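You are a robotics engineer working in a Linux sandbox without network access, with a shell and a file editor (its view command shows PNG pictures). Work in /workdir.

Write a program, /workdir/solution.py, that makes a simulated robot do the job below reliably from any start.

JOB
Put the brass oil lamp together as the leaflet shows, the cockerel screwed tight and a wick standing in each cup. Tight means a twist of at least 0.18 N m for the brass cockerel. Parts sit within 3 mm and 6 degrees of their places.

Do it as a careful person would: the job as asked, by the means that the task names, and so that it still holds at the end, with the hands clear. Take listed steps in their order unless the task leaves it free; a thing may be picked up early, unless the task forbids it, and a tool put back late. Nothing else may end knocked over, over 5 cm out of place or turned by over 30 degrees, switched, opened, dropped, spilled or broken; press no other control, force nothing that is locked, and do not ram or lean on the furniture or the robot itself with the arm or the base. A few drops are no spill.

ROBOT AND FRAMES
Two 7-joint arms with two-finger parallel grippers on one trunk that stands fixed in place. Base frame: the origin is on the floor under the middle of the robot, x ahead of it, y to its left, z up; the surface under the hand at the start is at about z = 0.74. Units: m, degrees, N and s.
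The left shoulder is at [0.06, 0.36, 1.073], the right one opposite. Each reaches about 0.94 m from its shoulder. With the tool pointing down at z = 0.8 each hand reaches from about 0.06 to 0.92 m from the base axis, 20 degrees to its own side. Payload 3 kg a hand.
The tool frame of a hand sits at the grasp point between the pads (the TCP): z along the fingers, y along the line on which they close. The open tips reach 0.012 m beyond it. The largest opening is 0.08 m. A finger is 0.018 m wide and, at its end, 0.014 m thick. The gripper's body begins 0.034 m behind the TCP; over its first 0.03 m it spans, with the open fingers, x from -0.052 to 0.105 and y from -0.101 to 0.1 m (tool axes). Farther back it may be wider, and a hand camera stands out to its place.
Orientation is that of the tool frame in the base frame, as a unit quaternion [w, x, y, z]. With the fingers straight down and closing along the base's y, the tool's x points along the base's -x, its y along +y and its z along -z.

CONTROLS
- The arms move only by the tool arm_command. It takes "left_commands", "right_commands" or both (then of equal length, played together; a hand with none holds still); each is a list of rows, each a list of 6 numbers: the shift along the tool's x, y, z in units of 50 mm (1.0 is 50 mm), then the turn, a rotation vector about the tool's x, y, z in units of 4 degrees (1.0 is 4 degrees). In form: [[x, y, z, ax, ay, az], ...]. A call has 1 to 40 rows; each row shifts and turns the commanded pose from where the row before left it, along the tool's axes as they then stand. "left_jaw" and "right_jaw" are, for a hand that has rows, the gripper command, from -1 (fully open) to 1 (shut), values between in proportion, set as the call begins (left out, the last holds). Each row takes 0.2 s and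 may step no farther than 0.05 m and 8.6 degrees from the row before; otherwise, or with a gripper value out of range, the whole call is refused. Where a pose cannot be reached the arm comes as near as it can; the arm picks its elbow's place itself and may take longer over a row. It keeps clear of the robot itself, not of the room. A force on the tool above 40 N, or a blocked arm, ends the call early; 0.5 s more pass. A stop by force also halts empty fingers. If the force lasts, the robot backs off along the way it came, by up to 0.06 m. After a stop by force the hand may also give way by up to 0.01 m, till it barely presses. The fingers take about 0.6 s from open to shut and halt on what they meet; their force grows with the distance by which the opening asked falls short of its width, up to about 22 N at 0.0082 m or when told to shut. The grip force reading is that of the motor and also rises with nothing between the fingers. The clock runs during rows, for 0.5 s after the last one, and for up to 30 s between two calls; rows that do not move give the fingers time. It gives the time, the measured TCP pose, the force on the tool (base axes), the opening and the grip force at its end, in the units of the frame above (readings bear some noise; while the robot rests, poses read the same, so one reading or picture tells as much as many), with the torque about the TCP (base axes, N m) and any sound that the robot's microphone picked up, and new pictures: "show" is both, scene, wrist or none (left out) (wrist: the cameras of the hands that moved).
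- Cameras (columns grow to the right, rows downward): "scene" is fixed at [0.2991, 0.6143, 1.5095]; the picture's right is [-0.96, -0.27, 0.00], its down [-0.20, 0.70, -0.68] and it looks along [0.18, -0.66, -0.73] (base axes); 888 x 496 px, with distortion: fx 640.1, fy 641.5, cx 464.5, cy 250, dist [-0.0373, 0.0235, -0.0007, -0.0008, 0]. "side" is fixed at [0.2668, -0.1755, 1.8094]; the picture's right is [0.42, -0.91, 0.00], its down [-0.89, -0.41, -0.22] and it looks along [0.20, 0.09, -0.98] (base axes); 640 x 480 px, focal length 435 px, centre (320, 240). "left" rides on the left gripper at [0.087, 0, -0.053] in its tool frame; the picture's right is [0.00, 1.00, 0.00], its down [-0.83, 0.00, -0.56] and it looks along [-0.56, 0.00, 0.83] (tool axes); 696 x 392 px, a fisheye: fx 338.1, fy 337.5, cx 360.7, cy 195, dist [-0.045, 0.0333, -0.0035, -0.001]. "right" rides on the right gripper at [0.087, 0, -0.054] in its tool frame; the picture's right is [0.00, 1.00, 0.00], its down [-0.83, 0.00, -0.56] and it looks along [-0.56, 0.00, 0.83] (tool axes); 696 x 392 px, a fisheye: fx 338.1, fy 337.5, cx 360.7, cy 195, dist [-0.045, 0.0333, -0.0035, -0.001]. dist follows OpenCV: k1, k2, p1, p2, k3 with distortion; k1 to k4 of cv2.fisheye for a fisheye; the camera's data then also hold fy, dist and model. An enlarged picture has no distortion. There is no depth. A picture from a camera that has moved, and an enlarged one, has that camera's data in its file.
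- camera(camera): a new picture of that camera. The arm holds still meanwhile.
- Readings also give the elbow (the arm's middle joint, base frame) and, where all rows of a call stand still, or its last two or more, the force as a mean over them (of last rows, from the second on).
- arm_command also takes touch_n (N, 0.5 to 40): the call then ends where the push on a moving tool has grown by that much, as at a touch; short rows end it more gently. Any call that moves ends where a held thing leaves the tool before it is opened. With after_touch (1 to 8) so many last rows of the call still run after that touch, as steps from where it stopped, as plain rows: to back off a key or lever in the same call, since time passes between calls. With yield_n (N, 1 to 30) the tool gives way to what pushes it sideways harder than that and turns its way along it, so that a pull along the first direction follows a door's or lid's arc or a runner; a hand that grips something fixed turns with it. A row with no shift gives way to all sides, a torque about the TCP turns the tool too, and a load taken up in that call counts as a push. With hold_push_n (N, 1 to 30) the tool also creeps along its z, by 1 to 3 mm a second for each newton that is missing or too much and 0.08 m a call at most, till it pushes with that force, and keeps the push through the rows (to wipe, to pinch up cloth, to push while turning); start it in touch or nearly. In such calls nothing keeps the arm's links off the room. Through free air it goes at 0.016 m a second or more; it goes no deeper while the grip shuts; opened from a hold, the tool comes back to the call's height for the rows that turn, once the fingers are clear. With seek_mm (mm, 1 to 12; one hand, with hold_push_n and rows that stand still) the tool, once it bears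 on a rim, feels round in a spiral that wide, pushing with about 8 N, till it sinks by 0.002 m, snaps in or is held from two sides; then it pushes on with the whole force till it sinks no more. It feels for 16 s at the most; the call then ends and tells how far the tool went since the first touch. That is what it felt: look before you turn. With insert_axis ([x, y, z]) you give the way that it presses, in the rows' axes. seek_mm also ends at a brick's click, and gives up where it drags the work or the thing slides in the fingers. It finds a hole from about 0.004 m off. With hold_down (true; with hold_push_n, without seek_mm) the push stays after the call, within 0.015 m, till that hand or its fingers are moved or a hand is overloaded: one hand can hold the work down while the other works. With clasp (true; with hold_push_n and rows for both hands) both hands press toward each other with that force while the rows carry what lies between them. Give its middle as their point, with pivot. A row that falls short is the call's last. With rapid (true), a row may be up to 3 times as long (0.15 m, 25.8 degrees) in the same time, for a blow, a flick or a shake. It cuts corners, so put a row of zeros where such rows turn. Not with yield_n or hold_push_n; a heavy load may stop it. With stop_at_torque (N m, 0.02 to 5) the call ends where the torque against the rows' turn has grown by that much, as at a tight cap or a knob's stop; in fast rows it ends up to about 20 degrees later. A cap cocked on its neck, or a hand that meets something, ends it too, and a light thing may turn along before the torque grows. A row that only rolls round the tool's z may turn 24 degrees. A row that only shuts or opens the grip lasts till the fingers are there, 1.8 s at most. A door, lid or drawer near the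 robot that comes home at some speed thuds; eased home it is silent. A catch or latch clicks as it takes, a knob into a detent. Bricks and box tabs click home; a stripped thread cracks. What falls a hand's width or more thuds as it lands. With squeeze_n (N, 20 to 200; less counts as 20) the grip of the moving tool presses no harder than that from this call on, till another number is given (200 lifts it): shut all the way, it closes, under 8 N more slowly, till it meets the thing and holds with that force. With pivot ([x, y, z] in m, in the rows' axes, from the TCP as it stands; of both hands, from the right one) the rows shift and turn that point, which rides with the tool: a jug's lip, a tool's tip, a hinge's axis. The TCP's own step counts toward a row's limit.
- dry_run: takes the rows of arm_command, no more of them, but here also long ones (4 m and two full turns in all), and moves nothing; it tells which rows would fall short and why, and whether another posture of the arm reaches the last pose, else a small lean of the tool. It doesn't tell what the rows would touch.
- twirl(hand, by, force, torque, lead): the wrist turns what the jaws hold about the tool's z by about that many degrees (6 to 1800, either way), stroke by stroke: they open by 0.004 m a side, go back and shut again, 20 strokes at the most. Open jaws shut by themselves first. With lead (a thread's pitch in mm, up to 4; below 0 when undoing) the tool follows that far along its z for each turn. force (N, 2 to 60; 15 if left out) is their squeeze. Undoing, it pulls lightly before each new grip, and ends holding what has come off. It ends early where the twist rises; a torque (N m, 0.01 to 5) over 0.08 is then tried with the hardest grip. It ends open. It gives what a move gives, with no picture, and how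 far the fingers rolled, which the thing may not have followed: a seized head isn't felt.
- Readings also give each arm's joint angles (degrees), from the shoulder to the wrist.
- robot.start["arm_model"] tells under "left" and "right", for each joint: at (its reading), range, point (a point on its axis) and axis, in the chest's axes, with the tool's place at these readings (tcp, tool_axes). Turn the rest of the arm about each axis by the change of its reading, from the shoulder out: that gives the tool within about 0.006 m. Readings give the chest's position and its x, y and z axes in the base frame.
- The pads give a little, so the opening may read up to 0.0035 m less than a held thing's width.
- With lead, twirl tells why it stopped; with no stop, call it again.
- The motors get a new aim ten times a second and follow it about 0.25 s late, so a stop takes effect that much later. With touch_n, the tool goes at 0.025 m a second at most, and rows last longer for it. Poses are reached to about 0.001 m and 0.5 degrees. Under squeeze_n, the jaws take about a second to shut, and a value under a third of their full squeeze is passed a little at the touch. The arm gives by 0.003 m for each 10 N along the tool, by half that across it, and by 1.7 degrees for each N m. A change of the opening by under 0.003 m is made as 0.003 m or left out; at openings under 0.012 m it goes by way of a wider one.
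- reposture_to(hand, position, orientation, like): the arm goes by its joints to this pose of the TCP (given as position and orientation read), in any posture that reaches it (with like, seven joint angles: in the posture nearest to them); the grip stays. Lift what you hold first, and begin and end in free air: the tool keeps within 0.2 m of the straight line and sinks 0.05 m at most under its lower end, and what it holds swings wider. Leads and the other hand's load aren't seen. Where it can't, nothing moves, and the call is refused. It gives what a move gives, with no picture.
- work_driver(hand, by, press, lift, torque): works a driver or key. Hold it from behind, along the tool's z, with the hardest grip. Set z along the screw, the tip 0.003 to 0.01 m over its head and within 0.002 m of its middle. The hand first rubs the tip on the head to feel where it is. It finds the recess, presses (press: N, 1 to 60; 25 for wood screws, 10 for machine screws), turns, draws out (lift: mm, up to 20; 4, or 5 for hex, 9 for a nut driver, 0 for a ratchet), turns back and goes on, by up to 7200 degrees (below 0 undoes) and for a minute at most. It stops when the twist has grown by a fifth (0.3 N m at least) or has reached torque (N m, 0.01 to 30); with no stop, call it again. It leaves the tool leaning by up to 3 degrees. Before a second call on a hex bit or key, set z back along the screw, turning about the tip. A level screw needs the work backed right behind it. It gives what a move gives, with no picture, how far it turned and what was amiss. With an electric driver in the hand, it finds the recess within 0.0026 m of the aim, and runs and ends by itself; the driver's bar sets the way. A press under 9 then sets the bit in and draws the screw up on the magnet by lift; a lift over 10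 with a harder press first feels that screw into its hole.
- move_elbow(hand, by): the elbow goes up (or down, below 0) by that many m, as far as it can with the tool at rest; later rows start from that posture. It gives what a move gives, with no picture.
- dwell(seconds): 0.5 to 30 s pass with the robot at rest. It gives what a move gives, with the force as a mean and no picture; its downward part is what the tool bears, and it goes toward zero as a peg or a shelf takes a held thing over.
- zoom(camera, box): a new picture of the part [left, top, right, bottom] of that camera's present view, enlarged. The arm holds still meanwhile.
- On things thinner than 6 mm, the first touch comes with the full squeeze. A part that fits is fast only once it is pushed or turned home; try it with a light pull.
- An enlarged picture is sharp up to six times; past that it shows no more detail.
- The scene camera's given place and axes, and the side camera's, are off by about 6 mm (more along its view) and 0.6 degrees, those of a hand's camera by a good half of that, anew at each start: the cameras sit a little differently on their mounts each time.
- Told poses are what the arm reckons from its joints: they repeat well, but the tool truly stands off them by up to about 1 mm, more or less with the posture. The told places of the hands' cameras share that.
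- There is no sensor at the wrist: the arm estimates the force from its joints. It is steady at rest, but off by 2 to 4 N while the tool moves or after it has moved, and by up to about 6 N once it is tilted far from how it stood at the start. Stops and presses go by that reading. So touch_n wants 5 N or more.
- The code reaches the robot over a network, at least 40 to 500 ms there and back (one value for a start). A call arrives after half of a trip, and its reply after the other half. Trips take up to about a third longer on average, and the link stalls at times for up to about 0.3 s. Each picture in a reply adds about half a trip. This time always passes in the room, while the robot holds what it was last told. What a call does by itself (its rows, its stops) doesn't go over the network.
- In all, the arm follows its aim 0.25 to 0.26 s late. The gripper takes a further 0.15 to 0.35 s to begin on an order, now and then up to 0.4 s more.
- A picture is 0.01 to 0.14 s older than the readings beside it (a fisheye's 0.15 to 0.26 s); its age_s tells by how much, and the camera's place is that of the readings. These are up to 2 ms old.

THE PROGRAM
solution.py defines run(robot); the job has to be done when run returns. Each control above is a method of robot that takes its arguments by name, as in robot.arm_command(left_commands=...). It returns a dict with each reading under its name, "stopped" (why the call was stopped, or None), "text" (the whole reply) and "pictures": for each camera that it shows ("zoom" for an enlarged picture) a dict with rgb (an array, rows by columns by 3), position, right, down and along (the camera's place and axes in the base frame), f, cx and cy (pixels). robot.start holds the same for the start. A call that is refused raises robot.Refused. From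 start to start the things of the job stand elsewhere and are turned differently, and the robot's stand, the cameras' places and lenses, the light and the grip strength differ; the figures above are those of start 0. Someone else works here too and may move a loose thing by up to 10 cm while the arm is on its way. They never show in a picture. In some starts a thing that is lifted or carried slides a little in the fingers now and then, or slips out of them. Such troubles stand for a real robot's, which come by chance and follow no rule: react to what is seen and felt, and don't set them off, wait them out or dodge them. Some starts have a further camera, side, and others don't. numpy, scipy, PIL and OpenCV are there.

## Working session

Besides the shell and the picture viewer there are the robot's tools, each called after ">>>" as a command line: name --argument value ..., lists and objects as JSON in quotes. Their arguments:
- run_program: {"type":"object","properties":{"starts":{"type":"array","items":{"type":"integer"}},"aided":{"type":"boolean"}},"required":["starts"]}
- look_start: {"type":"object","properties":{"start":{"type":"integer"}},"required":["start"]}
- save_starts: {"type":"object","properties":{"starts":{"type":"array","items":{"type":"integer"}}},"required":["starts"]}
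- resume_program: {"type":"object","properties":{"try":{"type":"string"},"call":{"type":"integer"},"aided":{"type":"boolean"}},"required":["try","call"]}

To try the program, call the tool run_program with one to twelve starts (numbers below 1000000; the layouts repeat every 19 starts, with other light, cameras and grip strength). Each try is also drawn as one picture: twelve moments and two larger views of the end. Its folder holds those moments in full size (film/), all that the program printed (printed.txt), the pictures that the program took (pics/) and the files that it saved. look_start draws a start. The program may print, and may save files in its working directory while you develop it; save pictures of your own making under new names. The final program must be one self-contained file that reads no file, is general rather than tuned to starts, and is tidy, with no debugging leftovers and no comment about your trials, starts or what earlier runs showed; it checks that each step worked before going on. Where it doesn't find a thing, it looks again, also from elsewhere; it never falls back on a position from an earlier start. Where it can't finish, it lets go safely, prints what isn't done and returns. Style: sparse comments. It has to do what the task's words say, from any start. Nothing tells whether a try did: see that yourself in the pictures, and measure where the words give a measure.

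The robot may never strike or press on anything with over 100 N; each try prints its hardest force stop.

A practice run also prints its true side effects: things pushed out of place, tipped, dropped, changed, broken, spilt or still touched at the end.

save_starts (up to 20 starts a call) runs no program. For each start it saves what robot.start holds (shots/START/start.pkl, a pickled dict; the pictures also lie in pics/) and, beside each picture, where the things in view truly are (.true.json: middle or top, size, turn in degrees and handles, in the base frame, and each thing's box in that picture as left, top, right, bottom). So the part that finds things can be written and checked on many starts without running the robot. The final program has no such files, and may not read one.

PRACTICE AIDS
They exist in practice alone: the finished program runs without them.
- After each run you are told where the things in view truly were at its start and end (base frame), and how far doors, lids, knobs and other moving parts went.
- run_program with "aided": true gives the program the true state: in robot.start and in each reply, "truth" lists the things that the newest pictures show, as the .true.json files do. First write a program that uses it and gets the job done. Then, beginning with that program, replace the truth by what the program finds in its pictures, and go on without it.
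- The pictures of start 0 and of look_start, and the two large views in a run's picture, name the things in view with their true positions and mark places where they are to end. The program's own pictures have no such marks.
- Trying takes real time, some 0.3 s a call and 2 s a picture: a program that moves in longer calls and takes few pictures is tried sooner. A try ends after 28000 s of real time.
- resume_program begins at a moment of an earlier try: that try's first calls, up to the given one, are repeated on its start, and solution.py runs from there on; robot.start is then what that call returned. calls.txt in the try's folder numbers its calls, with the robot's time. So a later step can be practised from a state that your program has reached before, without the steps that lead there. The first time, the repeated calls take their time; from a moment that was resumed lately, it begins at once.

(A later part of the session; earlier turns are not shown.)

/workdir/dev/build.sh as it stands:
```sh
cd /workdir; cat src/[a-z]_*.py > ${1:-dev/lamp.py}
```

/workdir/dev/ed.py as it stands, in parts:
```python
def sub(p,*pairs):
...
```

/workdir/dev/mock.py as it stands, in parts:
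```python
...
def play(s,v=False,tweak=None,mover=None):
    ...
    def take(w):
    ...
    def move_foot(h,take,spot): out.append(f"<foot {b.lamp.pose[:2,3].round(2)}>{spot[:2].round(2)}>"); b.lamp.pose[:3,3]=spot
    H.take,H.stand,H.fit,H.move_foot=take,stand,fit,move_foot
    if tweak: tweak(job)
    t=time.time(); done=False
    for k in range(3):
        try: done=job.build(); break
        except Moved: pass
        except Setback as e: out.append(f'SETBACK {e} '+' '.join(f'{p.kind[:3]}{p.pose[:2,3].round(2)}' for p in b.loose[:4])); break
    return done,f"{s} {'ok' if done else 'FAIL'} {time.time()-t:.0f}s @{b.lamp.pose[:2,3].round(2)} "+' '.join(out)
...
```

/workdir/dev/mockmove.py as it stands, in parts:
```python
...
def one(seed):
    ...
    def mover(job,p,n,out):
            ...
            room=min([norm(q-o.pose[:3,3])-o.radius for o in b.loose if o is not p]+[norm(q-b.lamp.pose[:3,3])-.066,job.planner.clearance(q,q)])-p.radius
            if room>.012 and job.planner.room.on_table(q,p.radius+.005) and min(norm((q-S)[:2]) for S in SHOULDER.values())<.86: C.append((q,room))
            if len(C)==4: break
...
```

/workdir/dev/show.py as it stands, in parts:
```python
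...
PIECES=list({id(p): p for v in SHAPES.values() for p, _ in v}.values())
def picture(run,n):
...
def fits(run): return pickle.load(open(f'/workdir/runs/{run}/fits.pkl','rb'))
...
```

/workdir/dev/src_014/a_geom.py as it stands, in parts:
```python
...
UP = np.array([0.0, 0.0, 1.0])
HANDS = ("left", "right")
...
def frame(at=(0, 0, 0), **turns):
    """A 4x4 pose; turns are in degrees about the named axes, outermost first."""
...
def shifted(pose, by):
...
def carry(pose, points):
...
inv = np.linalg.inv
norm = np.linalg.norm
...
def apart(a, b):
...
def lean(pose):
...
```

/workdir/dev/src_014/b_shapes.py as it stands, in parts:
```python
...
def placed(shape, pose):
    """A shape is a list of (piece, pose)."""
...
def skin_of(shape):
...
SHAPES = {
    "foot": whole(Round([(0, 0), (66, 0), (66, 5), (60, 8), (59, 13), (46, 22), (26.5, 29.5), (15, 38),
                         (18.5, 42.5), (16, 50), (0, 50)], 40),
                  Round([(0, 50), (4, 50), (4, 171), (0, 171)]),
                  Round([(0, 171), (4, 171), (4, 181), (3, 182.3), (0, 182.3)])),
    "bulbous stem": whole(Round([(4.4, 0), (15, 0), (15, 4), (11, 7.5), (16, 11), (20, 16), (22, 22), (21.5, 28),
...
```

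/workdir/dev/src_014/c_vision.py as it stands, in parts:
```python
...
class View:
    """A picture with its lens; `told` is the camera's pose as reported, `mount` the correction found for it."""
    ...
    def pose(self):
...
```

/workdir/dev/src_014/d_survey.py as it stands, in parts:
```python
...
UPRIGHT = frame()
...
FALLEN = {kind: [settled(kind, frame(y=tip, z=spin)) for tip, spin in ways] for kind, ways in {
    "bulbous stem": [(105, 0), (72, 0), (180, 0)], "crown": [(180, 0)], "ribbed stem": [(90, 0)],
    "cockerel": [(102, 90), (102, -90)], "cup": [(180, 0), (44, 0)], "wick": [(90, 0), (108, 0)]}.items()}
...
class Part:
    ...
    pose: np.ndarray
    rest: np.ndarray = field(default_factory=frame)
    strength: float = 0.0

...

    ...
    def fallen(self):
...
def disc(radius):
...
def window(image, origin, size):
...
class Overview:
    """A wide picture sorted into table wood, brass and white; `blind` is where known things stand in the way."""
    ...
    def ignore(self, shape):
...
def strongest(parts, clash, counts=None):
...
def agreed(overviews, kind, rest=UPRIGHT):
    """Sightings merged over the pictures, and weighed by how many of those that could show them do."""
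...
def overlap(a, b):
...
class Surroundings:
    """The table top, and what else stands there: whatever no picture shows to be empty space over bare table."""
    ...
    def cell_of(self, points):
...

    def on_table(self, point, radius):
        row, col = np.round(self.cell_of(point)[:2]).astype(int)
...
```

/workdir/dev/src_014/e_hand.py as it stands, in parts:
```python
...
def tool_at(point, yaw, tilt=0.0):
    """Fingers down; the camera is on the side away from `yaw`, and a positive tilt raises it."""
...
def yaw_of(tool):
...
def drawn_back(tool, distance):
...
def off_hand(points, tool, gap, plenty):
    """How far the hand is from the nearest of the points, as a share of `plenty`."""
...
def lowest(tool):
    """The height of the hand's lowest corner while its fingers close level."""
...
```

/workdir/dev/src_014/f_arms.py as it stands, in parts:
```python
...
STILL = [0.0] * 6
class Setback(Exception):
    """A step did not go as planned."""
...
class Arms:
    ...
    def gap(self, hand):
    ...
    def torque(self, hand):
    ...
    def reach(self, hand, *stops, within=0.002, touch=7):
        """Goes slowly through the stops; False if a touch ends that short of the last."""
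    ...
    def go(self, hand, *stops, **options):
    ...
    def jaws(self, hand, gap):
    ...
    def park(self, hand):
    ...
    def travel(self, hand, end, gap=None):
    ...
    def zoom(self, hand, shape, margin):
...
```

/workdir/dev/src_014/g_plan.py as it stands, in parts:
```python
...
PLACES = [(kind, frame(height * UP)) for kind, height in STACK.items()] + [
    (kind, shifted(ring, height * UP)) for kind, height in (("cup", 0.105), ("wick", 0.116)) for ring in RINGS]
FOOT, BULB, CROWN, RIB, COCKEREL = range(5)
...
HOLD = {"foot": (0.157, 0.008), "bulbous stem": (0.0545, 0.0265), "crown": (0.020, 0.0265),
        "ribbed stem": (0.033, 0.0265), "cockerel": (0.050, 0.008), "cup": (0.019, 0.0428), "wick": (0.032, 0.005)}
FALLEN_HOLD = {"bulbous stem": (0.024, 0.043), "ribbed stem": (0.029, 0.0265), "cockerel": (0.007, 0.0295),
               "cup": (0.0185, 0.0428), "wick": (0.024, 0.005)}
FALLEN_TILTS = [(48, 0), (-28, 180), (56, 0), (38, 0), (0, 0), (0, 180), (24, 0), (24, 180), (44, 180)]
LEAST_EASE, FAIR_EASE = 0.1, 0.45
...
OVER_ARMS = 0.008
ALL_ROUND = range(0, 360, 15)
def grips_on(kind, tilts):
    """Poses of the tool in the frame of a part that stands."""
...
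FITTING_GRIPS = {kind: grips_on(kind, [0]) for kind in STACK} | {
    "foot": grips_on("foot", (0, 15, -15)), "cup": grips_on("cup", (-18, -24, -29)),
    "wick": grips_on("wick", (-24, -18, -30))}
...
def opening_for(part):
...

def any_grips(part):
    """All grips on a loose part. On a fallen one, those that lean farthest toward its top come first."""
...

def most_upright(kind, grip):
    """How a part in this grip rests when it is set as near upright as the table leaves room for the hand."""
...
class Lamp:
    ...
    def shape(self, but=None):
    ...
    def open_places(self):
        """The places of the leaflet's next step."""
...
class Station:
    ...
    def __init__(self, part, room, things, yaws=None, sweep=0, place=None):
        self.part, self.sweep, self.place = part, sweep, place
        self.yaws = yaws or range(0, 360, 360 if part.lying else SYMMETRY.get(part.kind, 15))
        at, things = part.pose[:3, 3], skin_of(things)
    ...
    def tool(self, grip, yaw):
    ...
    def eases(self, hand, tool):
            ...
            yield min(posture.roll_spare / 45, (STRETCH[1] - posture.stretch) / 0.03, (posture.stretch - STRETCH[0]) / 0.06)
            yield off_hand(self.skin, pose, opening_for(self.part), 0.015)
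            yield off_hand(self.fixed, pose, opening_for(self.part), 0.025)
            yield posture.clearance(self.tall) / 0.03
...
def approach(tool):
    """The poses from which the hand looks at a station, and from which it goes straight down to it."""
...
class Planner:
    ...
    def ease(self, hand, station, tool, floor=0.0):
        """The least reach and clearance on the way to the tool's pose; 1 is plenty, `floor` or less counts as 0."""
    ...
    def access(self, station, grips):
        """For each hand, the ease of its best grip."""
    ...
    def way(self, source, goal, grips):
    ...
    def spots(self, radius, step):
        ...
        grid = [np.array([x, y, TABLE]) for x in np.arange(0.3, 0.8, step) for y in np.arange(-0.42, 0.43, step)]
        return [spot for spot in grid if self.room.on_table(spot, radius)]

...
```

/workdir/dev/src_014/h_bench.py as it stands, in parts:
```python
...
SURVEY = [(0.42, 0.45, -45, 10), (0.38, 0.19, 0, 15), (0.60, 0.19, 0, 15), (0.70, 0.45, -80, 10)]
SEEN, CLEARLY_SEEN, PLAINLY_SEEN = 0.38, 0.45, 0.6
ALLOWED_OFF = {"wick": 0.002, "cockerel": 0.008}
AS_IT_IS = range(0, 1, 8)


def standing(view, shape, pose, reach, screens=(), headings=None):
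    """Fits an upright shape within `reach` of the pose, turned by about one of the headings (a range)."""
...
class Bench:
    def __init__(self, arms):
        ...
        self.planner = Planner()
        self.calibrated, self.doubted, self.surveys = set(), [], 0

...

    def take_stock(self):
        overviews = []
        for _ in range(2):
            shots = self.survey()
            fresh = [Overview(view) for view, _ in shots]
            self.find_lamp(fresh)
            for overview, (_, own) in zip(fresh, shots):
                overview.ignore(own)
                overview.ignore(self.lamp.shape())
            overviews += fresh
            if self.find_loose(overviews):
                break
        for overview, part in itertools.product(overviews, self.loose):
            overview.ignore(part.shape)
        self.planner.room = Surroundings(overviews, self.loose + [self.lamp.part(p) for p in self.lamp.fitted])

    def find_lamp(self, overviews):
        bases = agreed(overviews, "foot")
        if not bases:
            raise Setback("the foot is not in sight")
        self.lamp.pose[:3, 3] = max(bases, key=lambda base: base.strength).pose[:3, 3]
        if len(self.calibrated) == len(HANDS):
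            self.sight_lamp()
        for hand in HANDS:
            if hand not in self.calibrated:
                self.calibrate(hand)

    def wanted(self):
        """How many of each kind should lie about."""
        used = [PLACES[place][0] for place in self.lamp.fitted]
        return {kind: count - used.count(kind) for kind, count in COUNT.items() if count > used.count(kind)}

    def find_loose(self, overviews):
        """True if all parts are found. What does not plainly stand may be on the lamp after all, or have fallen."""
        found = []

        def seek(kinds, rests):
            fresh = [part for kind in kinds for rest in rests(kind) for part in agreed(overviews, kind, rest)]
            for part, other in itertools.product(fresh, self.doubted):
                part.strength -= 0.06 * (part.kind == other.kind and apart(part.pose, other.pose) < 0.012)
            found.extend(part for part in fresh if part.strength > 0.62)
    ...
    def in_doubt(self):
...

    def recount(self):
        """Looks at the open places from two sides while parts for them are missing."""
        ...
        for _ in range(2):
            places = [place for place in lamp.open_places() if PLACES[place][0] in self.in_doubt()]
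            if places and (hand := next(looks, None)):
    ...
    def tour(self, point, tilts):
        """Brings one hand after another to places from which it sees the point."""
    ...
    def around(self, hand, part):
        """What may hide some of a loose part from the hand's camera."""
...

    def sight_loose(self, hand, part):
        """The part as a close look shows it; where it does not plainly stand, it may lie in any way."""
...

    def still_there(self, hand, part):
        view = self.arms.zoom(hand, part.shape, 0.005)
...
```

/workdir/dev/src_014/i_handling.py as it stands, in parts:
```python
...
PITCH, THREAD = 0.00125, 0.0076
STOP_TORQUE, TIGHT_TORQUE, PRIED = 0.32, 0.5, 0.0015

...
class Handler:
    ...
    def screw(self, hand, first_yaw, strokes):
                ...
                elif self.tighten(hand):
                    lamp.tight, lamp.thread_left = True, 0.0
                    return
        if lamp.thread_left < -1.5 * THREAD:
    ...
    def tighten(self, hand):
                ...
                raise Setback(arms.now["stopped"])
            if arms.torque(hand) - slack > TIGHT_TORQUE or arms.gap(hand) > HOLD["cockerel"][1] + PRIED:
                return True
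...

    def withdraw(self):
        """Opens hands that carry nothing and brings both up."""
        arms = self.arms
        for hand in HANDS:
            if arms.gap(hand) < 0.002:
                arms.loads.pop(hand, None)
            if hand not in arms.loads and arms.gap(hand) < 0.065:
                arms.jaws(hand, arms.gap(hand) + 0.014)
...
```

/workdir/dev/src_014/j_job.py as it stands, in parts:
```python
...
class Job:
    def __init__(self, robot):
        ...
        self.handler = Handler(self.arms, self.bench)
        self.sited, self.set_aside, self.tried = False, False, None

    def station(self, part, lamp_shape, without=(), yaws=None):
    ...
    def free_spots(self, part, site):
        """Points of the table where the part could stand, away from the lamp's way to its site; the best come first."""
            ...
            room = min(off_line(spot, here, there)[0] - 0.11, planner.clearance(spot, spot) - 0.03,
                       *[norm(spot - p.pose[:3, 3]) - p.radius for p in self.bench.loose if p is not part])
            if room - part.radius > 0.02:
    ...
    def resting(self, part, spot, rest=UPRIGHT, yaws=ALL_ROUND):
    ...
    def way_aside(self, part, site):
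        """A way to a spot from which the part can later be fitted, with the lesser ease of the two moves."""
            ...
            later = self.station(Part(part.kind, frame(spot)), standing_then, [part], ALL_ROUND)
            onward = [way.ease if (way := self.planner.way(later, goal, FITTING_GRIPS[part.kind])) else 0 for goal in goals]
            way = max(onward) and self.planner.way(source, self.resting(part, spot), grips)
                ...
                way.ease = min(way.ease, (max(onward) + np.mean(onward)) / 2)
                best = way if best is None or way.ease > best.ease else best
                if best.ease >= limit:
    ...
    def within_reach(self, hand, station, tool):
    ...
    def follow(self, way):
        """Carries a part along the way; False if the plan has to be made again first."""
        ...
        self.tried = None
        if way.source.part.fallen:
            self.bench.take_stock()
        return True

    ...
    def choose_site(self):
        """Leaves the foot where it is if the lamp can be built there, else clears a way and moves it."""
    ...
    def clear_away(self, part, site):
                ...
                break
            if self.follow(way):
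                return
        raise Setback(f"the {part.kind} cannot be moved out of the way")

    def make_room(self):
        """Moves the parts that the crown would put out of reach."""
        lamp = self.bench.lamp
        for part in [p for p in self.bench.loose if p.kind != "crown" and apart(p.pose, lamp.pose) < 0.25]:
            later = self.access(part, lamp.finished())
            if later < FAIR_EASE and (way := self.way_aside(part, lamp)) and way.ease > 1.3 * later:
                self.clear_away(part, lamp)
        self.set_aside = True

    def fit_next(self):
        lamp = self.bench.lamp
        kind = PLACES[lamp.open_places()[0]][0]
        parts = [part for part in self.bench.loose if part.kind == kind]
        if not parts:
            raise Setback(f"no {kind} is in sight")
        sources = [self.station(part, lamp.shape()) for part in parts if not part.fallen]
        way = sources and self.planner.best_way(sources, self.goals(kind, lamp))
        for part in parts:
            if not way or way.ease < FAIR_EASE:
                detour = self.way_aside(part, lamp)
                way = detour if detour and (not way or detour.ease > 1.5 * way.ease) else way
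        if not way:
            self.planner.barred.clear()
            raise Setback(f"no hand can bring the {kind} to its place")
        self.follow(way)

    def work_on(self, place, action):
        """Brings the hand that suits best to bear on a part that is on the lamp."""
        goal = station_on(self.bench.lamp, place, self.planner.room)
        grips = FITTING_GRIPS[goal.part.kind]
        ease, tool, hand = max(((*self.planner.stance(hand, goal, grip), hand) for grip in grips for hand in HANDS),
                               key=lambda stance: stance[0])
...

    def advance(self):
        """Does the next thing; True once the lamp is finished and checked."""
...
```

```bash
cd /workdir; sh dev/build.sh; grep -n -E "camera" runs/014_start7/calls.txt | sed -n 9,40p | awk '{print $1}' | tr '\n' ' '; echo; cat > dev/resurvey.py <<'EOF'
"""resurvey.py run first_call last_call kind : candidates in a recorded survey"""
import sys,pickle
sys.path.insert(0,'/workdir/dev')
from show import *
def load(run,a,b,fitted=None):
    calls=[int(l.split()[0]) for l in open(f'/workdir/runs/{run}/calls.txt') if l.split()[-1]=='camera']
    FF=fits(run);O=[]
    lamp_pose,loose,room=pickle.load(open(f'/workdir/runs/{run}/state.pkl','rb'))
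    R=Surroundings.__new__(Surroundings);R.__dict__.update(room)
    L=[F for F in FF if F[1] in('lamp','foot') and F[0]<=b+6 and F[2]>.38][-1]
    lampshape=[(PIECES[i],L[3]@T) for i,T in L[7]]
    mounts={}
    for F in FF:
        if F[0]>45:
            pass
    for k,n in enumerate([c for c in calls if a<=c<=b]):
        v=View(picture(run,n));hand=HANDS[k%2]
        import re
        m=re.search(r'calibrate -> %s \(([^)]*)\) \[([^\]]*)\]'%hand,open(f'/workdir/runs/{run}/log.txt').read())
        v.mount=np.r_[np.array(m.group(1).split(),float)/1000,np.radians(np.array(m.group(2).split(),float))]
        o=Overview(v);o.ignore(lampshape);O.append(o)
    return O,R
if __name__=='__main__':
    O,R=load(sys.argv[1],int(sys.argv[2]),int(sys.argv[3]));kind=sys.argv[4]
    for rest in [UPRIGHT]+FALLEN[kind]:
        C=strongest(agreed(O,kind,rest),overlap)
        def share(p):
            row,col=np.round(R.cell_of(p.pose[:3,3])[:2]).astype(int);return R.table[row-4:row+5,col-4:col+5].mean()
        print('%.0f'%lean(rest),*[f"{p.strength:.2f}({p.pose[0,3]:.3f},{p.pose[1,3]:.3f})t{share(p):.1f}" for p in C if share(p)>.1][:12])
EOF
for r in "432 446" "455 473" "482 500" "508 526"; do python3 dev/resurvey.py 014_start7 $r wick; echo; done
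```

```text
430:430 431:431 433:433 434:434 436:436 437:437 439:439 440:440 456:456 457:457 459:459 460:460 462:462 463:463 465:465 466:466 483:483 484:484 486:486 487:487 489:489 490:490 492:492 493:493 510:510 511:511 513:513 514:514 516:516 517:517 519:519 520:520 
0 0.62(0.657,0.546)t0.2 0.59(0.631,0.558)t0.4 0.59(0.633,0.390)t0.2 0.59(0.634,0.477)t0.2 0.56(0.656,0.458)t0.2 0.55(0.565,0.370)t0.4 0.52(0.653,0.372)t0.3 0.51(0.540,0.460)t0.4 0.50(0.561,0.539)t0.3 0.48(0.538,0.549)t0.4 0.48(0.562,0.451)t0.5 0.44(0.541,0.366)t0.6
90 0.78(0.636,0.551)t0.3 0.77(0.639,0.463)t0.2 0.76(0.633,0.383)t0.3 0.74(0.636,0.478)t0.3 0.72(0.648,0.371)t0.3 0.72(0.652,0.551)t0.1 0.67(0.637,0.398)t0.3 0.66(0.546,0.362)t0.6 0.63(0.634,0.567)t0.3 0.63(0.563,0.366)t0.5 0.62(0.547,0.537)t0.5 0.61(0.544,0.447)t0.6
108 0.76(0.639,0.472)t0.1 0.76(0.639,0.554)t0.2 0.76(0.637,0.385)t0.3 0.71(0.655,0.376)t0.2 0.70(0.656,0.550)t0.1 0.68(0.656,0.473)t0.1 0.67(0.543,0.378)t0.2 0.66(0.652,0.458)t0.2 0.64(0.564,0.376)t0.3 0.61(0.558,0.541)t0.3 0.59(0.550,0.449)t0.4 0.58(0.546,0.363)t0.5

0 0.61(0.640,0.394)t0.2 0.60(0.657,0.456)t0.3 0.59(0.657,0.380)t0.1 0.58(0.552,0.369)t0.3 0.54(0.541,0.379)t0.4 0.53(0.638,0.563)t0.2 0.51(0.659,0.546)t0.3 0.49(0.565,0.542)t0.4 0.47(0.545,0.460)t0.3 0.43(0.634,0.477)t0.2 0.42(0.541,0.545)t0.4 0.40(0.560,0.396)t0.4
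90 0.80(0.640,0.387)t0.1 0.79(0.653,0.377)t0.2 0.71(0.542,0.369)t0.5 0.70(0.649,0.453)t0.3 0.70(0.640,0.478)t0.1 0.69(0.641,0.558)t0.2 0.66(0.563,0.370)t0.4 0.63(0.542,0.384)t0.4 0.61(0.661,0.463)t0.3 0.60(0.554,0.450)t0.4 0.58(0.566,0.385)t0.3 0.56(0.662,0.548)t0.2
108 0.80(0.640,0.389)t0.1 0.71(0.653,0.374)t0.2 0.70(0.660,0.389)t0.2 0.70(0.542,0.385)t0.4 0.69(0.558,0.371)t0.4 0.67(0.645,0.567)t0.1 0.65(0.650,0.452)t0.4 0.63(0.563,0.386)t0.3 0.62(0.665,0.466)t0.4 0.60(0.554,0.453)t0.3 0.58(0.656,0.545)t0.2 0.55(0.862,-0.069)t0.8

0 0.62(0.660,0.546)t0.3 0.59(0.639,0.478)t0.1 0.57(0.658,0.465)t0.3 0.54(0.565,0.369)t0.4 0.53(0.632,0.559)t0.4 0.52(0.542,0.549)t0.4 0.51(0.632,0.389)t0.4 0.51(0.567,0.541)t0.4 0.50(0.540,0.370)t0.5 0.46(0.565,0.454)t0.4 0.46(0.544,0.389)t0.3 0.44(0.855,-0.071)t0.9
90 0.77(0.647,0.463)t0.1 0.74(0.634,0.385)t0.3 0.73(0.635,0.553)t0.3 0.72(0.657,0.548)t0.1 0.71(0.545,0.365)t0.5 0.71(0.637,0.475)t0.2 0.66(0.651,0.374)t0.2 0.64(0.564,0.367)t0.5 0.63(0.540,0.380)t0.4 0.60(0.555,0.450)t0.4 0.59(0.544,0.544)t0.3 0.58(0.638,0.569)t0.3
108 0.75(0.639,0.476)t0.1 0.75(0.656,0.470)t0.1 0.75(0.637,0.387)t0.3 0.71(0.543,0.378)t0.2 0.71(0.654,0.550)t0.1 0.70(0.640,0.462)t0.2 0.70(0.635,0.555)t0.3 0.65(0.568,0.376)t0.4 0.61(0.554,0.453)t0.3 0.58(0.545,0.547)t0.3 0.57(0.568,0.551)t0.4 0.56(0.648,0.368)t0.3

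0 0.61(0.660,0.546)t0.3 0.59(0.639,0.479)t0.1 0.59(0.659,0.459)t0.3 0.58(0.634,0.559)t0.3 0.51(0.564,0.369)t0.4 0.51(0.542,0.458)t0.4 0.51(0.631,0.392)t0.4 0.51(0.541,0.370)t0.5 0.50(0.542,0.549)t0.4 0.49(0.564,0.455)t0.4 0.47(0.564,0.539)t0.4 0.39(0.640,0.363)t0.5
90 0.79(0.638,0.552)t0.2 0.78(0.640,0.471)t0.1 0.77(0.652,0.549)t0.1 0.74(0.651,0.460)t0.2 0.70(0.635,0.385)t0.3 0.70(0.638,0.399)t0.3 0.70(0.548,0.364)t0.4 0.65(0.636,0.570)t0.4 0.63(0.548,0.541)t0.3 0.62(0.563,0.370)t0.4 0.62(0.548,0.450)t0.4 0.61(0.541,0.383)t0.4
108 0.78(0.640,0.477)t0.1 0.75(0.639,0.557)t0.2 0.74(0.639,0.389)t0.1 0.73(0.659,0.555)t0.2 0.71(0.660,0.468)t0.2 0.71(0.658,0.388)t0.2 0.68(0.546,0.376)t0.3 0.68(0.635,0.403)t0.4 0.67(0.560,0.373)t0.3 0.67(0.651,0.454)t0.3 0.64(0.648,0.375)t0.2 0.63(0.540,0.463)t0.4
```

```bash
cd /workdir; cat > dev/t4.py <<'EOF'
from resurvey import *
for run,rs in (('014_start7',[(430,440),(456,466),(483,493),(510,520)]),('014_start9',[(265,281),(437,455),(464,480)]),('014_start21',[(361,372),(482,500)])):
  for a,b in rs:
    O,R=load(run,a,b)
    def share(p,h=2):
        row,col=np.round(R.cell_of(p.pose[:3,3])[:2]).astype(int);return R.table[row-h:row+h+1,col-h:col+h+1].mean()
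    C=[p for rest in [UPRIGHT]+FALLEN['wick'] for p in agreed(O,'wick',rest)]
    for p in C: p.raw=p.strength;p.strength-=0.6*(1-share(p))
    print(run,a,len(O),*[f"{lean(p.rest):.0f}:{p.raw:.2f}({p.pose[0,3]:.3f},{p.pose[1,3]:.3f})t{share(p):.1f}" for p in strongest(C,overlap)[:9]])
EOF
cd dev; python3 t4.py
```

```text
014_start7 430 8 108:0.54(0.856,-0.068)t1.0 108:0.40(0.673,-0.241)t1.0 90:0.66(0.545,0.362)t0.5 90:0.37(0.609,-0.060)t1.0 108:0.36(0.969,-0.335)t1.0 108:0.73(0.632,0.559)t0.3 90:0.61(0.544,0.447)t0.5 90:0.63(0.563,0.366)t0.3 90:0.62(0.547,0.537)t0.3
014_start7 456 8 108:0.55(0.862,-0.069)t1.0 90:0.50(0.854,-0.084)t1.0 108:0.42(0.637,0.141)t1.0 108:0.40(0.677,-0.148)t1.0 90:0.39(0.556,0.189)t1.0 90:0.33(0.560,0.172)t1.0 108:0.33(0.711,-0.022)t1.0 90:0.70(0.544,0.366)t0.3 90:0.80(0.640,0.387)t0.0
014_start7 483 8 90:0.47(0.849,-0.082)t1.0 108:0.46(0.856,-0.062)t1.0 90:0.71(0.545,0.365)t0.3 108:0.35(0.539,0.433)t0.9 90:0.64(0.564,0.367)t0.3 90:0.70(0.632,0.383)t0.2 90:0.73(0.635,0.553)t0.1 90:0.77(0.638,0.462)t0.0 108:0.44(0.632,0.365)t0.6
014_start7 510 8 108:0.39(0.594,0.099)t1.0 90:0.36(0.665,0.184)t1.0 108:0.36(0.652,0.176)t1.0 90:0.70(0.547,0.364)t0.3 90:0.75(0.635,0.551)t0.1 90:0.62(0.547,0.450)t0.3 108:0.68(0.635,0.403)t0.2 108:0.45(0.658,0.360)t0.6 108:0.78(0.640,0.477)t0.0
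014_start9 265 8 0:0.96(0.572,-0.211)t1.0 0:0.88(0.540,-0.047)t1.0 0:0.87(0.752,-0.198)t1.0 0:0.87(0.694,-0.103)t1.0 0:0.78(0.760,0.194)t1.0 90:0.68(0.557,0.547)t0.4 90:0.61(0.551,0.460)t0.4 90:0.37(0.424,-0.258)t0.8 90:0.46(0.569,0.459)t0.6
014_start9 437 8 108:0.71(0.767,0.188)t1.0 108:0.45(0.644,0.119)t1.0 0:0.41(0.962,0.272)t1.0 90:0.41(0.668,-0.140)t1.0 108:0.38(0.579,0.181)t1.0 90:0.37(0.633,0.137)t1.0 108:0.36(0.943,0.264)t1.0 90:0.64(0.896,0.232)t0.4 108:0.38(0.888,0.245)t0.8
014_start9 464 8 0:0.78(0.759,0.195)t1.0 108:0.41(0.486,0.116)t1.0 108:0.41(0.867,0.237)t1.0 90:0.39(0.494,0.128)t1.0 0:0.38(0.896,0.274)t1.0 90:0.38(0.881,0.255)t1.0 108:0.37(0.479,0.081)t1.0 90:0.36(0.473,0.067)t1.0 90:0.34(0.549,0.442)t1.0
014_start21 361 8 0:0.89(0.453,-0.217)t1.0 0:0.83(0.638,-0.188)t1.0 0:0.77(0.734,-0.206)t1.0 108:0.75(0.789,-0.278)t1.0 108:0.72(0.780,-0.210)t1.0 90:0.44(0.492,0.397)t1.0 90:0.38(0.710,-0.170)t1.0 108:0.36(0.529,0.143)t1.0 90:0.63(0.506,0.410)t0.4
014_start21 482 8 0:0.65(0.782,-0.280)t1.0 90:0.63(0.495,0.407)t0.6 108:0.40(0.508,0.136)t1.0 108:0.40(0.635,-0.035)t1.0 90:0.35(0.591,-0.162)t1.0 108:0.34(0.865,0.522)t1.0 108:0.33(0.648,-0.182)t1.0 90:0.33(0.505,0.093)t1.0 108:0.73(0.582,0.601)t0.3
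```

```bash
cd /workdir; cat > /tmp/e1.py <<'EOF'
import sys; sys.path.insert(0,'/workdir/dev')
from ed import sub
sub('src/d_survey.py',
(("    def on_table(self, point, radius):",None),'''    def table_share(self, point, radius):
        row, col = np.round(self.cell_of(point)[:2]).astype(int)
        half = int(radius / self.CELL) + 1
        patch = window(np.uint8(self.table), (col - half, row - half), (2 * half + 1,) * 2)
        return patch[disc(half) > 0].mean()


'''))
sub('src/g_plan.py',("if self.room.on_table(spot, radius)]","if self.room.table_share(spot, radius) > 0.97]"))
sub('src/h_bench.py',
("SEEN, CLEARLY_SEEN, PLAINLY_SEEN = 0.38, 0.45, 0.6\n","SEEN, CLEARLY_SEEN, PLAINLY_SEEN = 0.38, 0.45, 0.6\nSURE_FROM_AFAR = {\"cockerel\": 0.7}\nSURE_FROM_NEAR = {\"wick\": 0.68, \"cup\": 0.56}\n"),
("self.calibrated, self.doubted, self.surveys = set(), [], 0","self.calibrated, self.doubted, self.surveys, self.mapped = set(), [], 0, False"),
(("            if self.find_loose(overviews):","    def find_lamp"),'''            self.find_loose(overviews)
            if not self.missing():
                break
        if not self.mapped:
            for overview, part in itertools.product(overviews, self.loose):
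                overview.ignore(part.shape)
            self.planner.room = Surroundings(overviews, self.loose + [self.lamp.part(p) for p in self.lamp.fitted])
            self.mapped = not self.missing()

'''),
(("    def find_loose(self","    def recount"),'''    def missing(self):
        found = [part.kind for part in self.loose]
        return [kind for kind, count in self.wanted().items() if found.count(kind) < count]

    def find_loose(self, overviews):
        """Books what plainly stands about. The rest may be hard to see, on the lamp after all, or fallen."""
        known = self.loose
        upright = [part for kind in self.wanted() for part in agreed(overviews, kind)]
        for part, old in itertools.product(upright, known):
            part.strength += 0.18 * (part.kind == old.kind and not old.fallen and apart(part.pose, old.pose) < 0.008)
        sure = [part for part in upright if part.strength > SURE_FROM_AFAR.get(part.kind, 0.78)]
        self.loose = strongest(sure, overlap, self.wanted())
        self.verify([part for part in upright if part.strength > 0.62] + known)
        self.recount()
        self.verify([part for kind in self.missing() for rest in (UPRIGHT, *FALLEN[kind])
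                     for part in agreed(overviews, kind, rest)])

    def verify(self, candidates):
        """Looks closely at the likeliest candidates; those on what was bare table come first."""
        def new(part):
            return part.kind in self.missing() and not any(overlap(part, other) for other in self.loose)

        def same(a, b):
            return a.kind == b.kind and overlap(a, b)

        for part in candidates:
            part.strength -= 0.1 * sum(same(part, other) for other in self.doubted)
            if self.mapped:
                part.strength -= 0.6 * (1 - self.planner.room.table_share(part.pose[:3, 3], 0.008))
        for part in itertools.islice(filter(new, strongest([p for p in candidates if p.strength > 0.35], same)), 6):
            looks = itertools.islice(self.tour(part.pose[:3, 3] + 0.01 * UP, (5, 20, -10)), 3)
            seen = next(filter(None, (self.close_look(hand, part, 0.02) for hand in looks)), None)
            if seen and new(seen):
                self.loose.append(seen)
            else:
                self.doubted.append(part)

'''),
("in self.in_doubt()]","in self.missing()]"),
(("    def sight_loose(self","    def still_there"),'''    def close_look(self, hand, part, reach):
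        """The part as the hand's camera shows it, or None; where it does not plainly stand, it may lie in any way."""
        view, screens = self.arms.zoom(hand, part.shape, reach + 0.002), self.around(hand, part)
        best = None
        for rest in [part.rest] + [rest for rest in (UPRIGHT, *FALLEN[part.kind]) if rest is not part.rest]:
            model = Part(part.kind, frame(), rest)
            model.pose, model.strength = standing(view, model.shape, part.pose, reach, screens, model.headings)
            if best is None or model.strength > best.strength + 0.1 * (best.rest is part.rest):
                best = model
            if best.strength > 0.8 and not best.fallen:
                break
        return best if best.strength > SURE_FROM_NEAR.get(part.kind, 0.5) else None

    def sight_loose(self, hand, part):
        seen = self.close_look(hand, part, 0.012)
        if seen is None:
            self.doubted.append(part)
            raise Setback(f"the {part.kind} is not where it was seen")
        return seen

'''))
sub('src/d_survey.py',("    rest: np.ndarray = field(default_factory=frame)\n    strength: float = 0.0","    rest: np.ndarray = field(default_factory=lambda: UPRIGHT)\n    strength: float = 1.0"))
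EOF
python3 /tmp/e1.py; grep -n "Part(" src/*.py | cut -c1-170; grep -n "def skin_of" -A12 src/b_shapes.py
```

```text
src/d_survey.py:138:                    found.append(Part(model.kind, shifted(pose, at - spot), model.rest, float(score[tuple(peak)])))
src/d_survey.py:153:    seen = [overview.sightings(Part(kind, frame(), rest)) for overview in overviews]
src/d_survey.py:162:        found.append(Part(kind, pose, rest, np.sort([0.4, 0.4, *scores])[-3:].mean() - 0.015 * missed))
src/g_plan.py:75:        return Part(kind, self.pose @ own)
src/g_plan.py:83:        parts += [Part("cockerel", self.part(COCKEREL).pose @ frame(z=yaw)) for yaw in range(24, 360, 24)]
src/h_bench.py:187:            model = Part(part.kind, frame(), rest)
src/h_bench.py:242:        return Part(kind, pose) if score > (SEEN if kind in STACK else PLAINLY_SEEN) else None
src/i_handling.py:49:        arms.loads[hand] = Part(part.kind, inv(arms.tool(hand)) @ part.pose @ part.rest)
src/i_handling.py:106:        self.bench.loose.append(Part(load.kind, frame((*pose[:2, 3], TABLE), z=bearing(pose[:, 0]))))
src/j_job.py:34:        return self.station(Part(part.kind, frame(spot), rest), self.bench.lamp.shape(), [part], yaws)
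src/j_job.py:45:            later = self.station(Part(part.kind, frame(spot)), standing_then, [part], ALL_ROUND)
src/j_job.py:136:        source, goal = self.station(foot, []), self.station(Part("foot", frame(spot)), [])
src/j_job.py:197:        grip, part = inv(load.pose), Part(load.kind, frame())
111:def skin_of(shape):
112-    return np.vstack([np.empty((0, 3))] + [carry(pose, piece.skin) for piece, pose in shape])
113-
114-
115-def visible_edges(shape, eye, screens=()):
116-    """Points and directions of the shape's edges that neither it nor the screens hide from the eye."""
117-    points, ways = [], []
118-    for piece, pose in shape:
119-        for p, w in piece.edges(carry(inv(pose), eye)):
120-            points.append(carry(pose, p))
121-            ways.append(w @ pose[:3, :3].T)
122-    points, ways = np.vstack(points), np.vstack(ways)
123-    for piece, pose in [*shape, *screens]:
```

```bash
cd /workdir; cat > /tmp/e2.py <<'EOF'
import sys; sys.path.insert(0,'/workdir/dev')
from ed import sub
sub('src/g_plan.py',
('"cockerel": (0.007, 0.0295),','"cockerel": (0.012, 0.0295),'),
("FALLEN_TILTS = [(48, 0), (-28, 180),","FALLEN_TILTS = [(48, 0), (-35, 180), (-28, 180),"),
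(("def any_grips(part):","def most_upright"),'''def off_table(part, tools, opening):
    """Those of the tool's poses about a loose part that leave it free, raised as the table requires, as grips."""
    skin = skin_of(placed(SHAPES[part.kind], part.rest))
    tools = [shifted(tool, max(0.002 - lowest(tool), 0) * UP) for tool in tools]
    return [inv(part.rest) @ tool for tool in tools if off_hand(skin, tool, opening, 0.002) >= 1]


def any_grips(part):
    """All proper grips on a loose part. On a fallen one, those that lean farthest toward its top come first."""
    if not part.fallen and part.kind == "crown":
        return [shifted(tool, max(OVER_ARMS - lowest(tool), 0) * UP) for tool in grips_on("crown", (0, -14, -24, 30))]
    if not part.fallen:
        return grips_on(part.kind, [0, -18, 18, -28, 32, 44] + [54] * (part.kind == "wick"))
    if part.kind not in FALLEN_HOLD:
        return []
    point = carry(part.rest, FALLEN_HOLD[part.kind][0] * UP)
    tools = [drawn_back(tool_at(point, yaw, tilt), 0.004) for tilt, yaw in FALLEN_TILTS]
    return off_table(part, tools, opening_for(part))


def rough_grips(part, opening):
    """Grips from all sides that may turn the part, but are good for drawing it along."""
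    height = 0.006 if part.fallen else HOLD[part.kind][0]
    tools = [tool_at(height * UP, yaw, tilt) for tilt in (0, 25, -25, 44) for yaw in ALL_ROUND]
    return off_table(part, tools, opening)


'''),
("        self.part, self.sweep, self.place = part, sweep, place\n","        self.part, self.sweep, self.place, self.opening = part, sweep, place, opening_for(part)\n"),
("pose, opening_for(self.part), 0.015)","pose, self.opening, 0.015)"),
("pose, opening_for(self.part), 0.025)","pose, self.opening, 0.025)"))
sub('src/i_handling.py',
("STOP_TORQUE, TIGHT_TORQUE, PRIED = 0.32, 0.5, 0.0015","STOP_TORQUE, FIRM_TORQUE, TIGHT_TORQUE, PRIED = 0.32, 0.5, 0.27, 0.0015"),
("slack > TIGHT_TORQUE or","slack > FIRM_TORQUE or"),
("""                    lamp.tight, lamp.thread_left = True, 0.0
""","""                    # The reading drifts; its drop as the jaws open is the twist that they passed on.
                    twisting = arms.torque(hand)
                    arms.jaws(hand, 0.03)
                    lamp.tight, lamp.thread_left = twisting - arms.torque(hand) > TIGHT_TORQUE, 0.0
"""),
("""    def withdraw(self):""",'''    def draw_out(self, hand, source, take, shift):
        """Pinches a loose part anyhow and draws it along, just clear of the table."""
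        arms, part = self.arms, source.part
        arms.travel(hand, approach(take)[0], source.opening)
        take = shifted(take, (self.bench.sight_loose(hand, part).pose - part.pose)[:3, 3])
        arms.go(hand, approach(take)[1])
        if not arms.reach(hand, take):
            raise Setback(f"something is in the way of the {part.kind}")
        arms.jaws(hand, 0)
        arms.reach(hand, shifted(take, 0.003 * UP), shifted(take, shift + 0.002 * UP))
        part.pose[:2, 3] += (arms.tool(hand) - take)[:2, 3]
        arms.jaws(hand, source.opening)
        arms.go(hand, *approach(arms.tool(hand))[::-1])

    def withdraw(self):'''),
("""        for hand in HANDS:
            if arms.gap(hand) < 0.002:""","""        for hand in HANDS:
            if hand in arms.loads:
                arms.play({hand: [STILL] * 4}, 0)
            if arms.gap(hand) < 0.002:"""))
sub('src/j_job.py',
("self.sited, self.set_aside, self.tried = False, False, None","self.surveyed, self.sited, self.set_aside = False, False, False\n        self.tried, self.setbacks = None, 0"),
("- p.radius for p in self.bench.loose if p is not part])","- p.radius - 0.06 * p.fallen\n                         for p in self.bench.loose if p is not part])"),
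(("            onward = [way.ease if","                best = way if"),'''            onward = [way for goal in goals if (way := self.planner.way(later, goal, FITTING_GRIPS[part.kind]))]
            if not onward:
                continue
            flat = [yaw_of(onward[0].take) + turn for turn in (0, 180, -15, 165, 15, 195)]
            goal = self.resting(part, spot, yaws=flat if part.kind == "cockerel" else ALL_ROUND)
            if way := self.planner.way(source, goal, grips):
                eases = [step.ease for step in onward]
                way.ease = min(way.ease, (max(eases) + sum(eases) / len(goals)) / 2)
'''),
("""        if way.source.part.fallen:
            self.bench.take_stock()
""","""        self.surveyed &= not way.source.part.fallen
"""),
("""        if not way:
            self.planner.barred.clear()
            raise Setback(f"no hand can bring the {kind} to its place")
        self.follow(way)
""",'''        if way:
            self.follow(way)
        elif not any(self.unblock(part) or self.draw_out(part) for part in parts):
            self.planner.barred.clear()
            raise Setback(f"no hand can bring the {kind} to its place")

    def unblock(self, part):
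        """Takes away a neighbour that keeps the hands off the part; False if that would not help."""
        lamp = self.bench.lamp
        near = [p for p in self.bench.loose if p is not part and apart(p.pose, part.pose) < 0.13]
        if self.access(part, lamp.shape(), near) < self.access(part, lamp.shape()) + 0.2:
            return False
        for other in sorted(near, key=lambda p: apart(p.pose, part.pose) - self.access(part, lamp.shape(), [p])):
            if way := self.way_aside(other, lamp):
                self.follow(way)
                return True
        return False

    def draw_out(self, part):
        """Draws a part that no proper grip gets at into the open; False if that cannot be done."""
        planner, source = self.planner, self.station(part, self.bench.lamp.shape())
        source.opening = min(2 * part.radius + 0.016, 0.08)
        tools = [(hand, source.tool(grip, 0)) for grip in rough_grips(part, source.opening) for hand in HANDS]
        tools = sorted(tools, key=lambda pair: -planner.ease(pair[0], source, pair[1], LEAST_EASE))[:6]
        shifts = [spot - part.pose[:3, 3] for spot in self.free_spots(part, self.bench.lamp)]
        for shift in sorted((shift for shift in shifts if norm(shift) > 0.04), key=norm)[:20]:
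            for hand, take in tools:
                clear = all(planner.ease(hand, source, shifted(take, share * shift), LEAST_EASE)
                            for share in np.linspace(0, 1, 6))
                if clear and self.within_reach(hand, source, take):
                    self.tried, self.surveyed = (hand, take), False
                    self.handler.draw_out(hand, source, take, shift)
                    return True
        return False
'''),
(("    def advance(self):",None),'''    def take_stock(self):
        self.bench.take_stock()
        self.surveyed = True
        if CROWN not in self.bench.lamp.fitted:
            self.sited = self.set_aside = False

    def advance(self):
        """Does the next thing; True once the lamp is finished and checked."""
        lamp = self.bench.lamp
        if self.arms.loads:
            self.set_down(*self.arms.loads)
        elif not self.surveyed:
            self.take_stock()
        elif not self.sited:
            self.choose_site()
        elif lamp.open_places() == [CROWN] and not self.set_aside:
            self.make_room()
        elif COCKEREL in lamp.fitted and not lamp.tight:
            self.work_on(COCKEREL, self.handler.screw_on)
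        elif lamp.off_centre:
            self.work_on(min(lamp.off_centre), self.handler.centre_wick)
        elif lamp.open_places():
            self.fit_next()
        else:
            return self.inspect()
        return False

    def retire(self):
        if self.arms.loads:
            self.set_down(*self.arms.loads)
        for hand in HANDS:
            self.arms.park(hand)
        return True

    def attempt(self, step):
        """The step's result, or None after a setback, from which the hands then draw back."""
        self.tried = None
        try:
            return step()
        except (Setback, self.arms.robot.Refused) as setback:
            print(f"Setback: {setback}.")
            self.planner.barred += [self.tried] * bool(self.tried)
            self.surveyed, self.setbacks = False, self.setbacks + 1
            self.handler.withdraw()


def run(robot):
    job = Job(robot)
    done = any(job.attempt(job.advance) for _ in range(120) if job.setbacks < 20)
    any(job.attempt(job.retire) for _ in range(5))
    if not done:
        lamp = job.bench.lamp
        left = [kind for place, (kind, _) in enumerate(PLACES) if place not in lamp.fitted]
        print("Not done:", ", ".join(left + ["tightening"] * (not lamp.tight)) or "the last check")
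'''))
sub('dev/mock.py',
("    H.take,H.stand,H.fit,H.move_foot=take,stand,fit,move_foot","""    def draw_out(h,src,take,shift):
        p=src.part;p.pose[:3,3]+=shift;out.append(f"[draw>{p.kind[:3]}{h[0]} {norm(shift)*100:.0f}cm {job.planner.ease(h,src,take):.1f}]")
    H.take,H.stand,H.fit,H.move_foot,H.draw_out=take,stand,fit,move_foot,draw_out"""),
(("    for k in range(3):","        except Setback"),"""    for k in range(45):
        try:
            done=job.advance()
            if done: break
        except Moved: job.surveyed=False
"""))
sub('dev/mockmove.py',("job.planner.room.on_table(q,p.radius+.005)","job.planner.room.table_share(q,p.radius+.005)>.97"))
EOF
python3 /tmp/e2.py; sh dev/build.sh; export OMP_NUM_THREADS=1; time python3 dev/mock.py | cut -c1-220
```

```text
0 ok 10s @[ 0.52 -0.01] bul crl ril cor cur.9 cur.9 cur.9 cul.9 cul.9 wir wil wil wil.8 wir.6
1 ok 11s @[0.56 0.04] bul [wicr0.5] crl ril cor cur.9 cul.9 cul.9 cul.9 cur.7 wil wir wir wil.8 [wicr0.7] wil
2 ok 4s @[0.68 0.06] bul crl ril col cul.9 cul.9 cur.9 cul.7 cur.5 wil wil wir wir [wicr0.3] wil
3 ok 9s @[ 0.43 -0.03] bul crl ril col cul.9 cur.9 cur.9 cul.9 cur.9 wil wir wir.6 wir.6 wil.6
4 ok 5s @[0.71 0.11] bul crl ril col cul.9 cul.9 cur.9 cul.5 cur.5 wil wil wir wir wil.8
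5 ok 7s @[0.56 0.09] bur.8 crl ril cor.9 cur.9 cur.9 cul.9 cul.9 cul.4 wir wil wir wil wir
6 ok 10s @[0.56 0.04] bul [wicl0.5] crl ril cor cul.9 cur.9 cul.9 cul.9 cur.9 wir wil wil wir.8 wir.6
7 ok 17s @[0.63 0.03] <foot [ 0.66 -0.01]>[0.63 0.03]> bul [cupr0.5] crl ril col cul.9 cur.9 cur.9 cur.7 cul.6 wil wil wir wir wir
8 ok 6s @[ 0.67 -0.03] bul crl ril col cur.9 cur.9 cul.9 cur.7 cul.7 wir wil wir.9 wir.7 wir.4
9 ok 5s @[0.66 0.03] <foot [0.76 0.02]>[0.66 0.03]> bul crl ril col cur.9 cul.9 cur.9 cul.9 cur.7 wil wir wil wir wir.9
10 ok 18s @[0.6  0.03] <foot [0.63 0.02]>[0.6  0.03]> bul [cupr0.4] crl ril col cul.9 cur.9 cul.9 cul.9 cur.5 wil wir wir wil.6 wil.5
11 ok 8s @[0.64 0.13] bul [cupr0.6] [cocl0.6] crl ril col.3 cur.9 cul.9 cur.9 cul.9 cul.9 wil wir wil.9 wir.9 wil
12 ok 8s @[ 0.57 -0.02] bul crl ril col cul.9 cur.9 cur.9 cur.9 cul.8 wir wir wil wir.6 wir.5
13 ok 29s @[ 0.66 -0.  ] <foot [ 0.62 -0.05]>[ 0.66 -0.  ]> bul [cupr0.3] crl ril col cul.9 cul.9 cur.9 cul.7 cur.7 wil wir.9 wil wir wir.5
14 ok 8s @[0.56 0.18] bur [cocl1.0] crl ril col cur.9 cul.9 cul.9 cul.9 cur.9 wil wir wir wil wir
15 ok 6s @[0.6  0.15] bul crl.9 [ribl1.0] ril col cur.9 cul.9 cul.9 cur.9 cul.9 wil wir wir wir [wicr0.3] wil
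16 ok 8s @[0.5  0.01] bul crl ril cor cur.9 cul.9 cul.9 cul.9 cur.9 wir wil wil wil wir.7
17 ok 11s @[ 0.58 -0.08] bul [cupr0.9] crl rir col cur.9 cul.9 cul.9 cur.8 cur.4 wir wil wir wil wir.7
18 ok 7s @[0.64 0.06] bul crl ril col cur.9 cur.9 cul.9 cul.9 cul.9 wil wil wir wir wil
real	1m35.975s
user	3m3.989s
sys	0m3.616s
```

```bash
cd /workdir; export OMP_NUM_THREADS=1; cat > dev/t5.py <<'EOF'
from mockmove import *
from multiprocessing import Pool
with Pool(2) as P:
    for d,line in P.imap(one,[22,41,79,106,119,173]): print(line[:420],flush=True)
EOF
cd dev; time python3 t5.py; time python3 mockfall.py 1 cockerel wick | cut -c1-200; python3 mockfall.py 2 cockerel wick | cut -c1-200
```

```text
22: 3 FAIL 13s @[ 0.43 -0.03] bul crl ril col cul.9 cur.9 cur.9 cul.9 cur.9 *wic[ 0.52 -0.05]* wir wir.6 wir.6 wil.6 SETBACK no hand can bring the wick to its place wic[ 0.52 -0.05]
41: 3 ok 10s @[ 0.43 -0.03] bul crl ril *coc[0.46 0.11]* [cocl1.0] col cul.9 cur.9 cur.9 cul.9 cur.9 wil wir wir.6 wir.6 wil.6
79: 3 ok 10s @[ 0.43 -0.03] bul crl ril *coc[0.39 0.13]* [draw>cocl 4cm 1.0] col cul.9 cur.9 cur.9 cul.9 cur.9 wil wir wir.6 wir.6 wil.6
106: 11 FAIL 18s @[0.63 0.06] bul *cup[0.84 0.12]* <foot [0.64 0.13]>[0.63 0.06]> [cupr0.9] crl ril col.9 cur.9 cur.9 cul.9 cul.9 SETBACK no hand can bring the cup to its place wic[ 0.62 -0.22] cup[0.84 0.12] wic[ 0.44 -0.  ] wic[ 0.7  -0.19]
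119: 5 ok 12s @[0.56 0.09] bur.8 crl *rib[0.48 0.12]* [cocl1.0] [ribr0.8] ril col cur.9 cur.9 cul.9 cul.9 cul.4 wir wil wir wil wir
173: 2 FAIL 5s @[0.68 0.06] bul crl ril col cul.9 cul.9 cur.9 cul.7 cur.5 wil wil *wic[ 0.85 -0.26]* wir [wicr0.3] wir SETBACK no hand can bring the wick to its place wic[ 0.85 -0.26]
cock [ 0.46 -0.04] h15 l102: 7 ok 18s [cocl1.0 102>102] [cocl1.0 102>21]
cock [0.4  0.35] h-147 l102: 8 ok 5s [cocr1.0 102>21]
cock [0.65 0.37] h107 l102: 9 ok 4s [cocl1.0 102>102] [cocr0.7 102>21]
cock [0.44 0.34] h-50 l102: 10 ok 17s [cocl0.9 102>21]
cock [0.47 0.04] h-63 l102: 11 ok 9s [cocl0.9 102>102] [cocl1.0 102>21]
wick [ 0.41 -0.09] h-179 l108: 12 ok 9s [wicl1.0 108>21]
wick [ 0.4  -0.37] h-123 l90: 13 ok 31s [wicl0.4 90>90] [wicl1.0 90>3]
wick [ 0.49 -0.1 ] h6 l90: 14 ok 8s [wicr0.6 90>3]
wick [0.47 0.02] h-140 l90: 15 ok 6s [wicl1.0 90>3]
wick [ 0.32 -0.11] h-107 l108: 16 ok 9s [wicl0.6 108>21]
cock [0.49 0.01] h-170 l102: 14 ok 6s [cocr0.7 102>102] [cocl0.7 102>21]
cock [ 0.6  -0.06] h-147 l102: 15 ok 5s [cocl1.0 102>21]
cock [0.38 0.28] h-113 l102: 16 ok 6s [cocl1.0 102>21]
cock [0.48 0.15] h83 l102: 17 ok 8s [cocl1.0 102>21]
cock [0.49 0.3 ] h81 l102: 18 ok 5s [cocl1.0 102>21]
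wick [ 0.44 -0.24] h-138 l108: 0 ok 11s [wicl1.0 108>108] [wicr1.0 108>21]
wick [ 0.39 -0.15] h-129 l90: 1 ok 11s [wicl0.6 90>3]
wick [ 0.43 -0.22] h-77 l108: 2 ok 4s [wicl1.0 108>108] [wicl1.0 108>21]
wick [ 0.57 -0.01] h143 l108: 3 ok 10s [wicr0.7 108>108] [wicl0.9 108>21]
wick [ 0.44 -0.07] h-35 l90: 4 ok 5s [wicr0.7 90>3]
real	0m36.053s
user	1m5.106s
sys	0m2.101s

real	0m59.002s
user	1m53.122s
sys	0m3.111s
```

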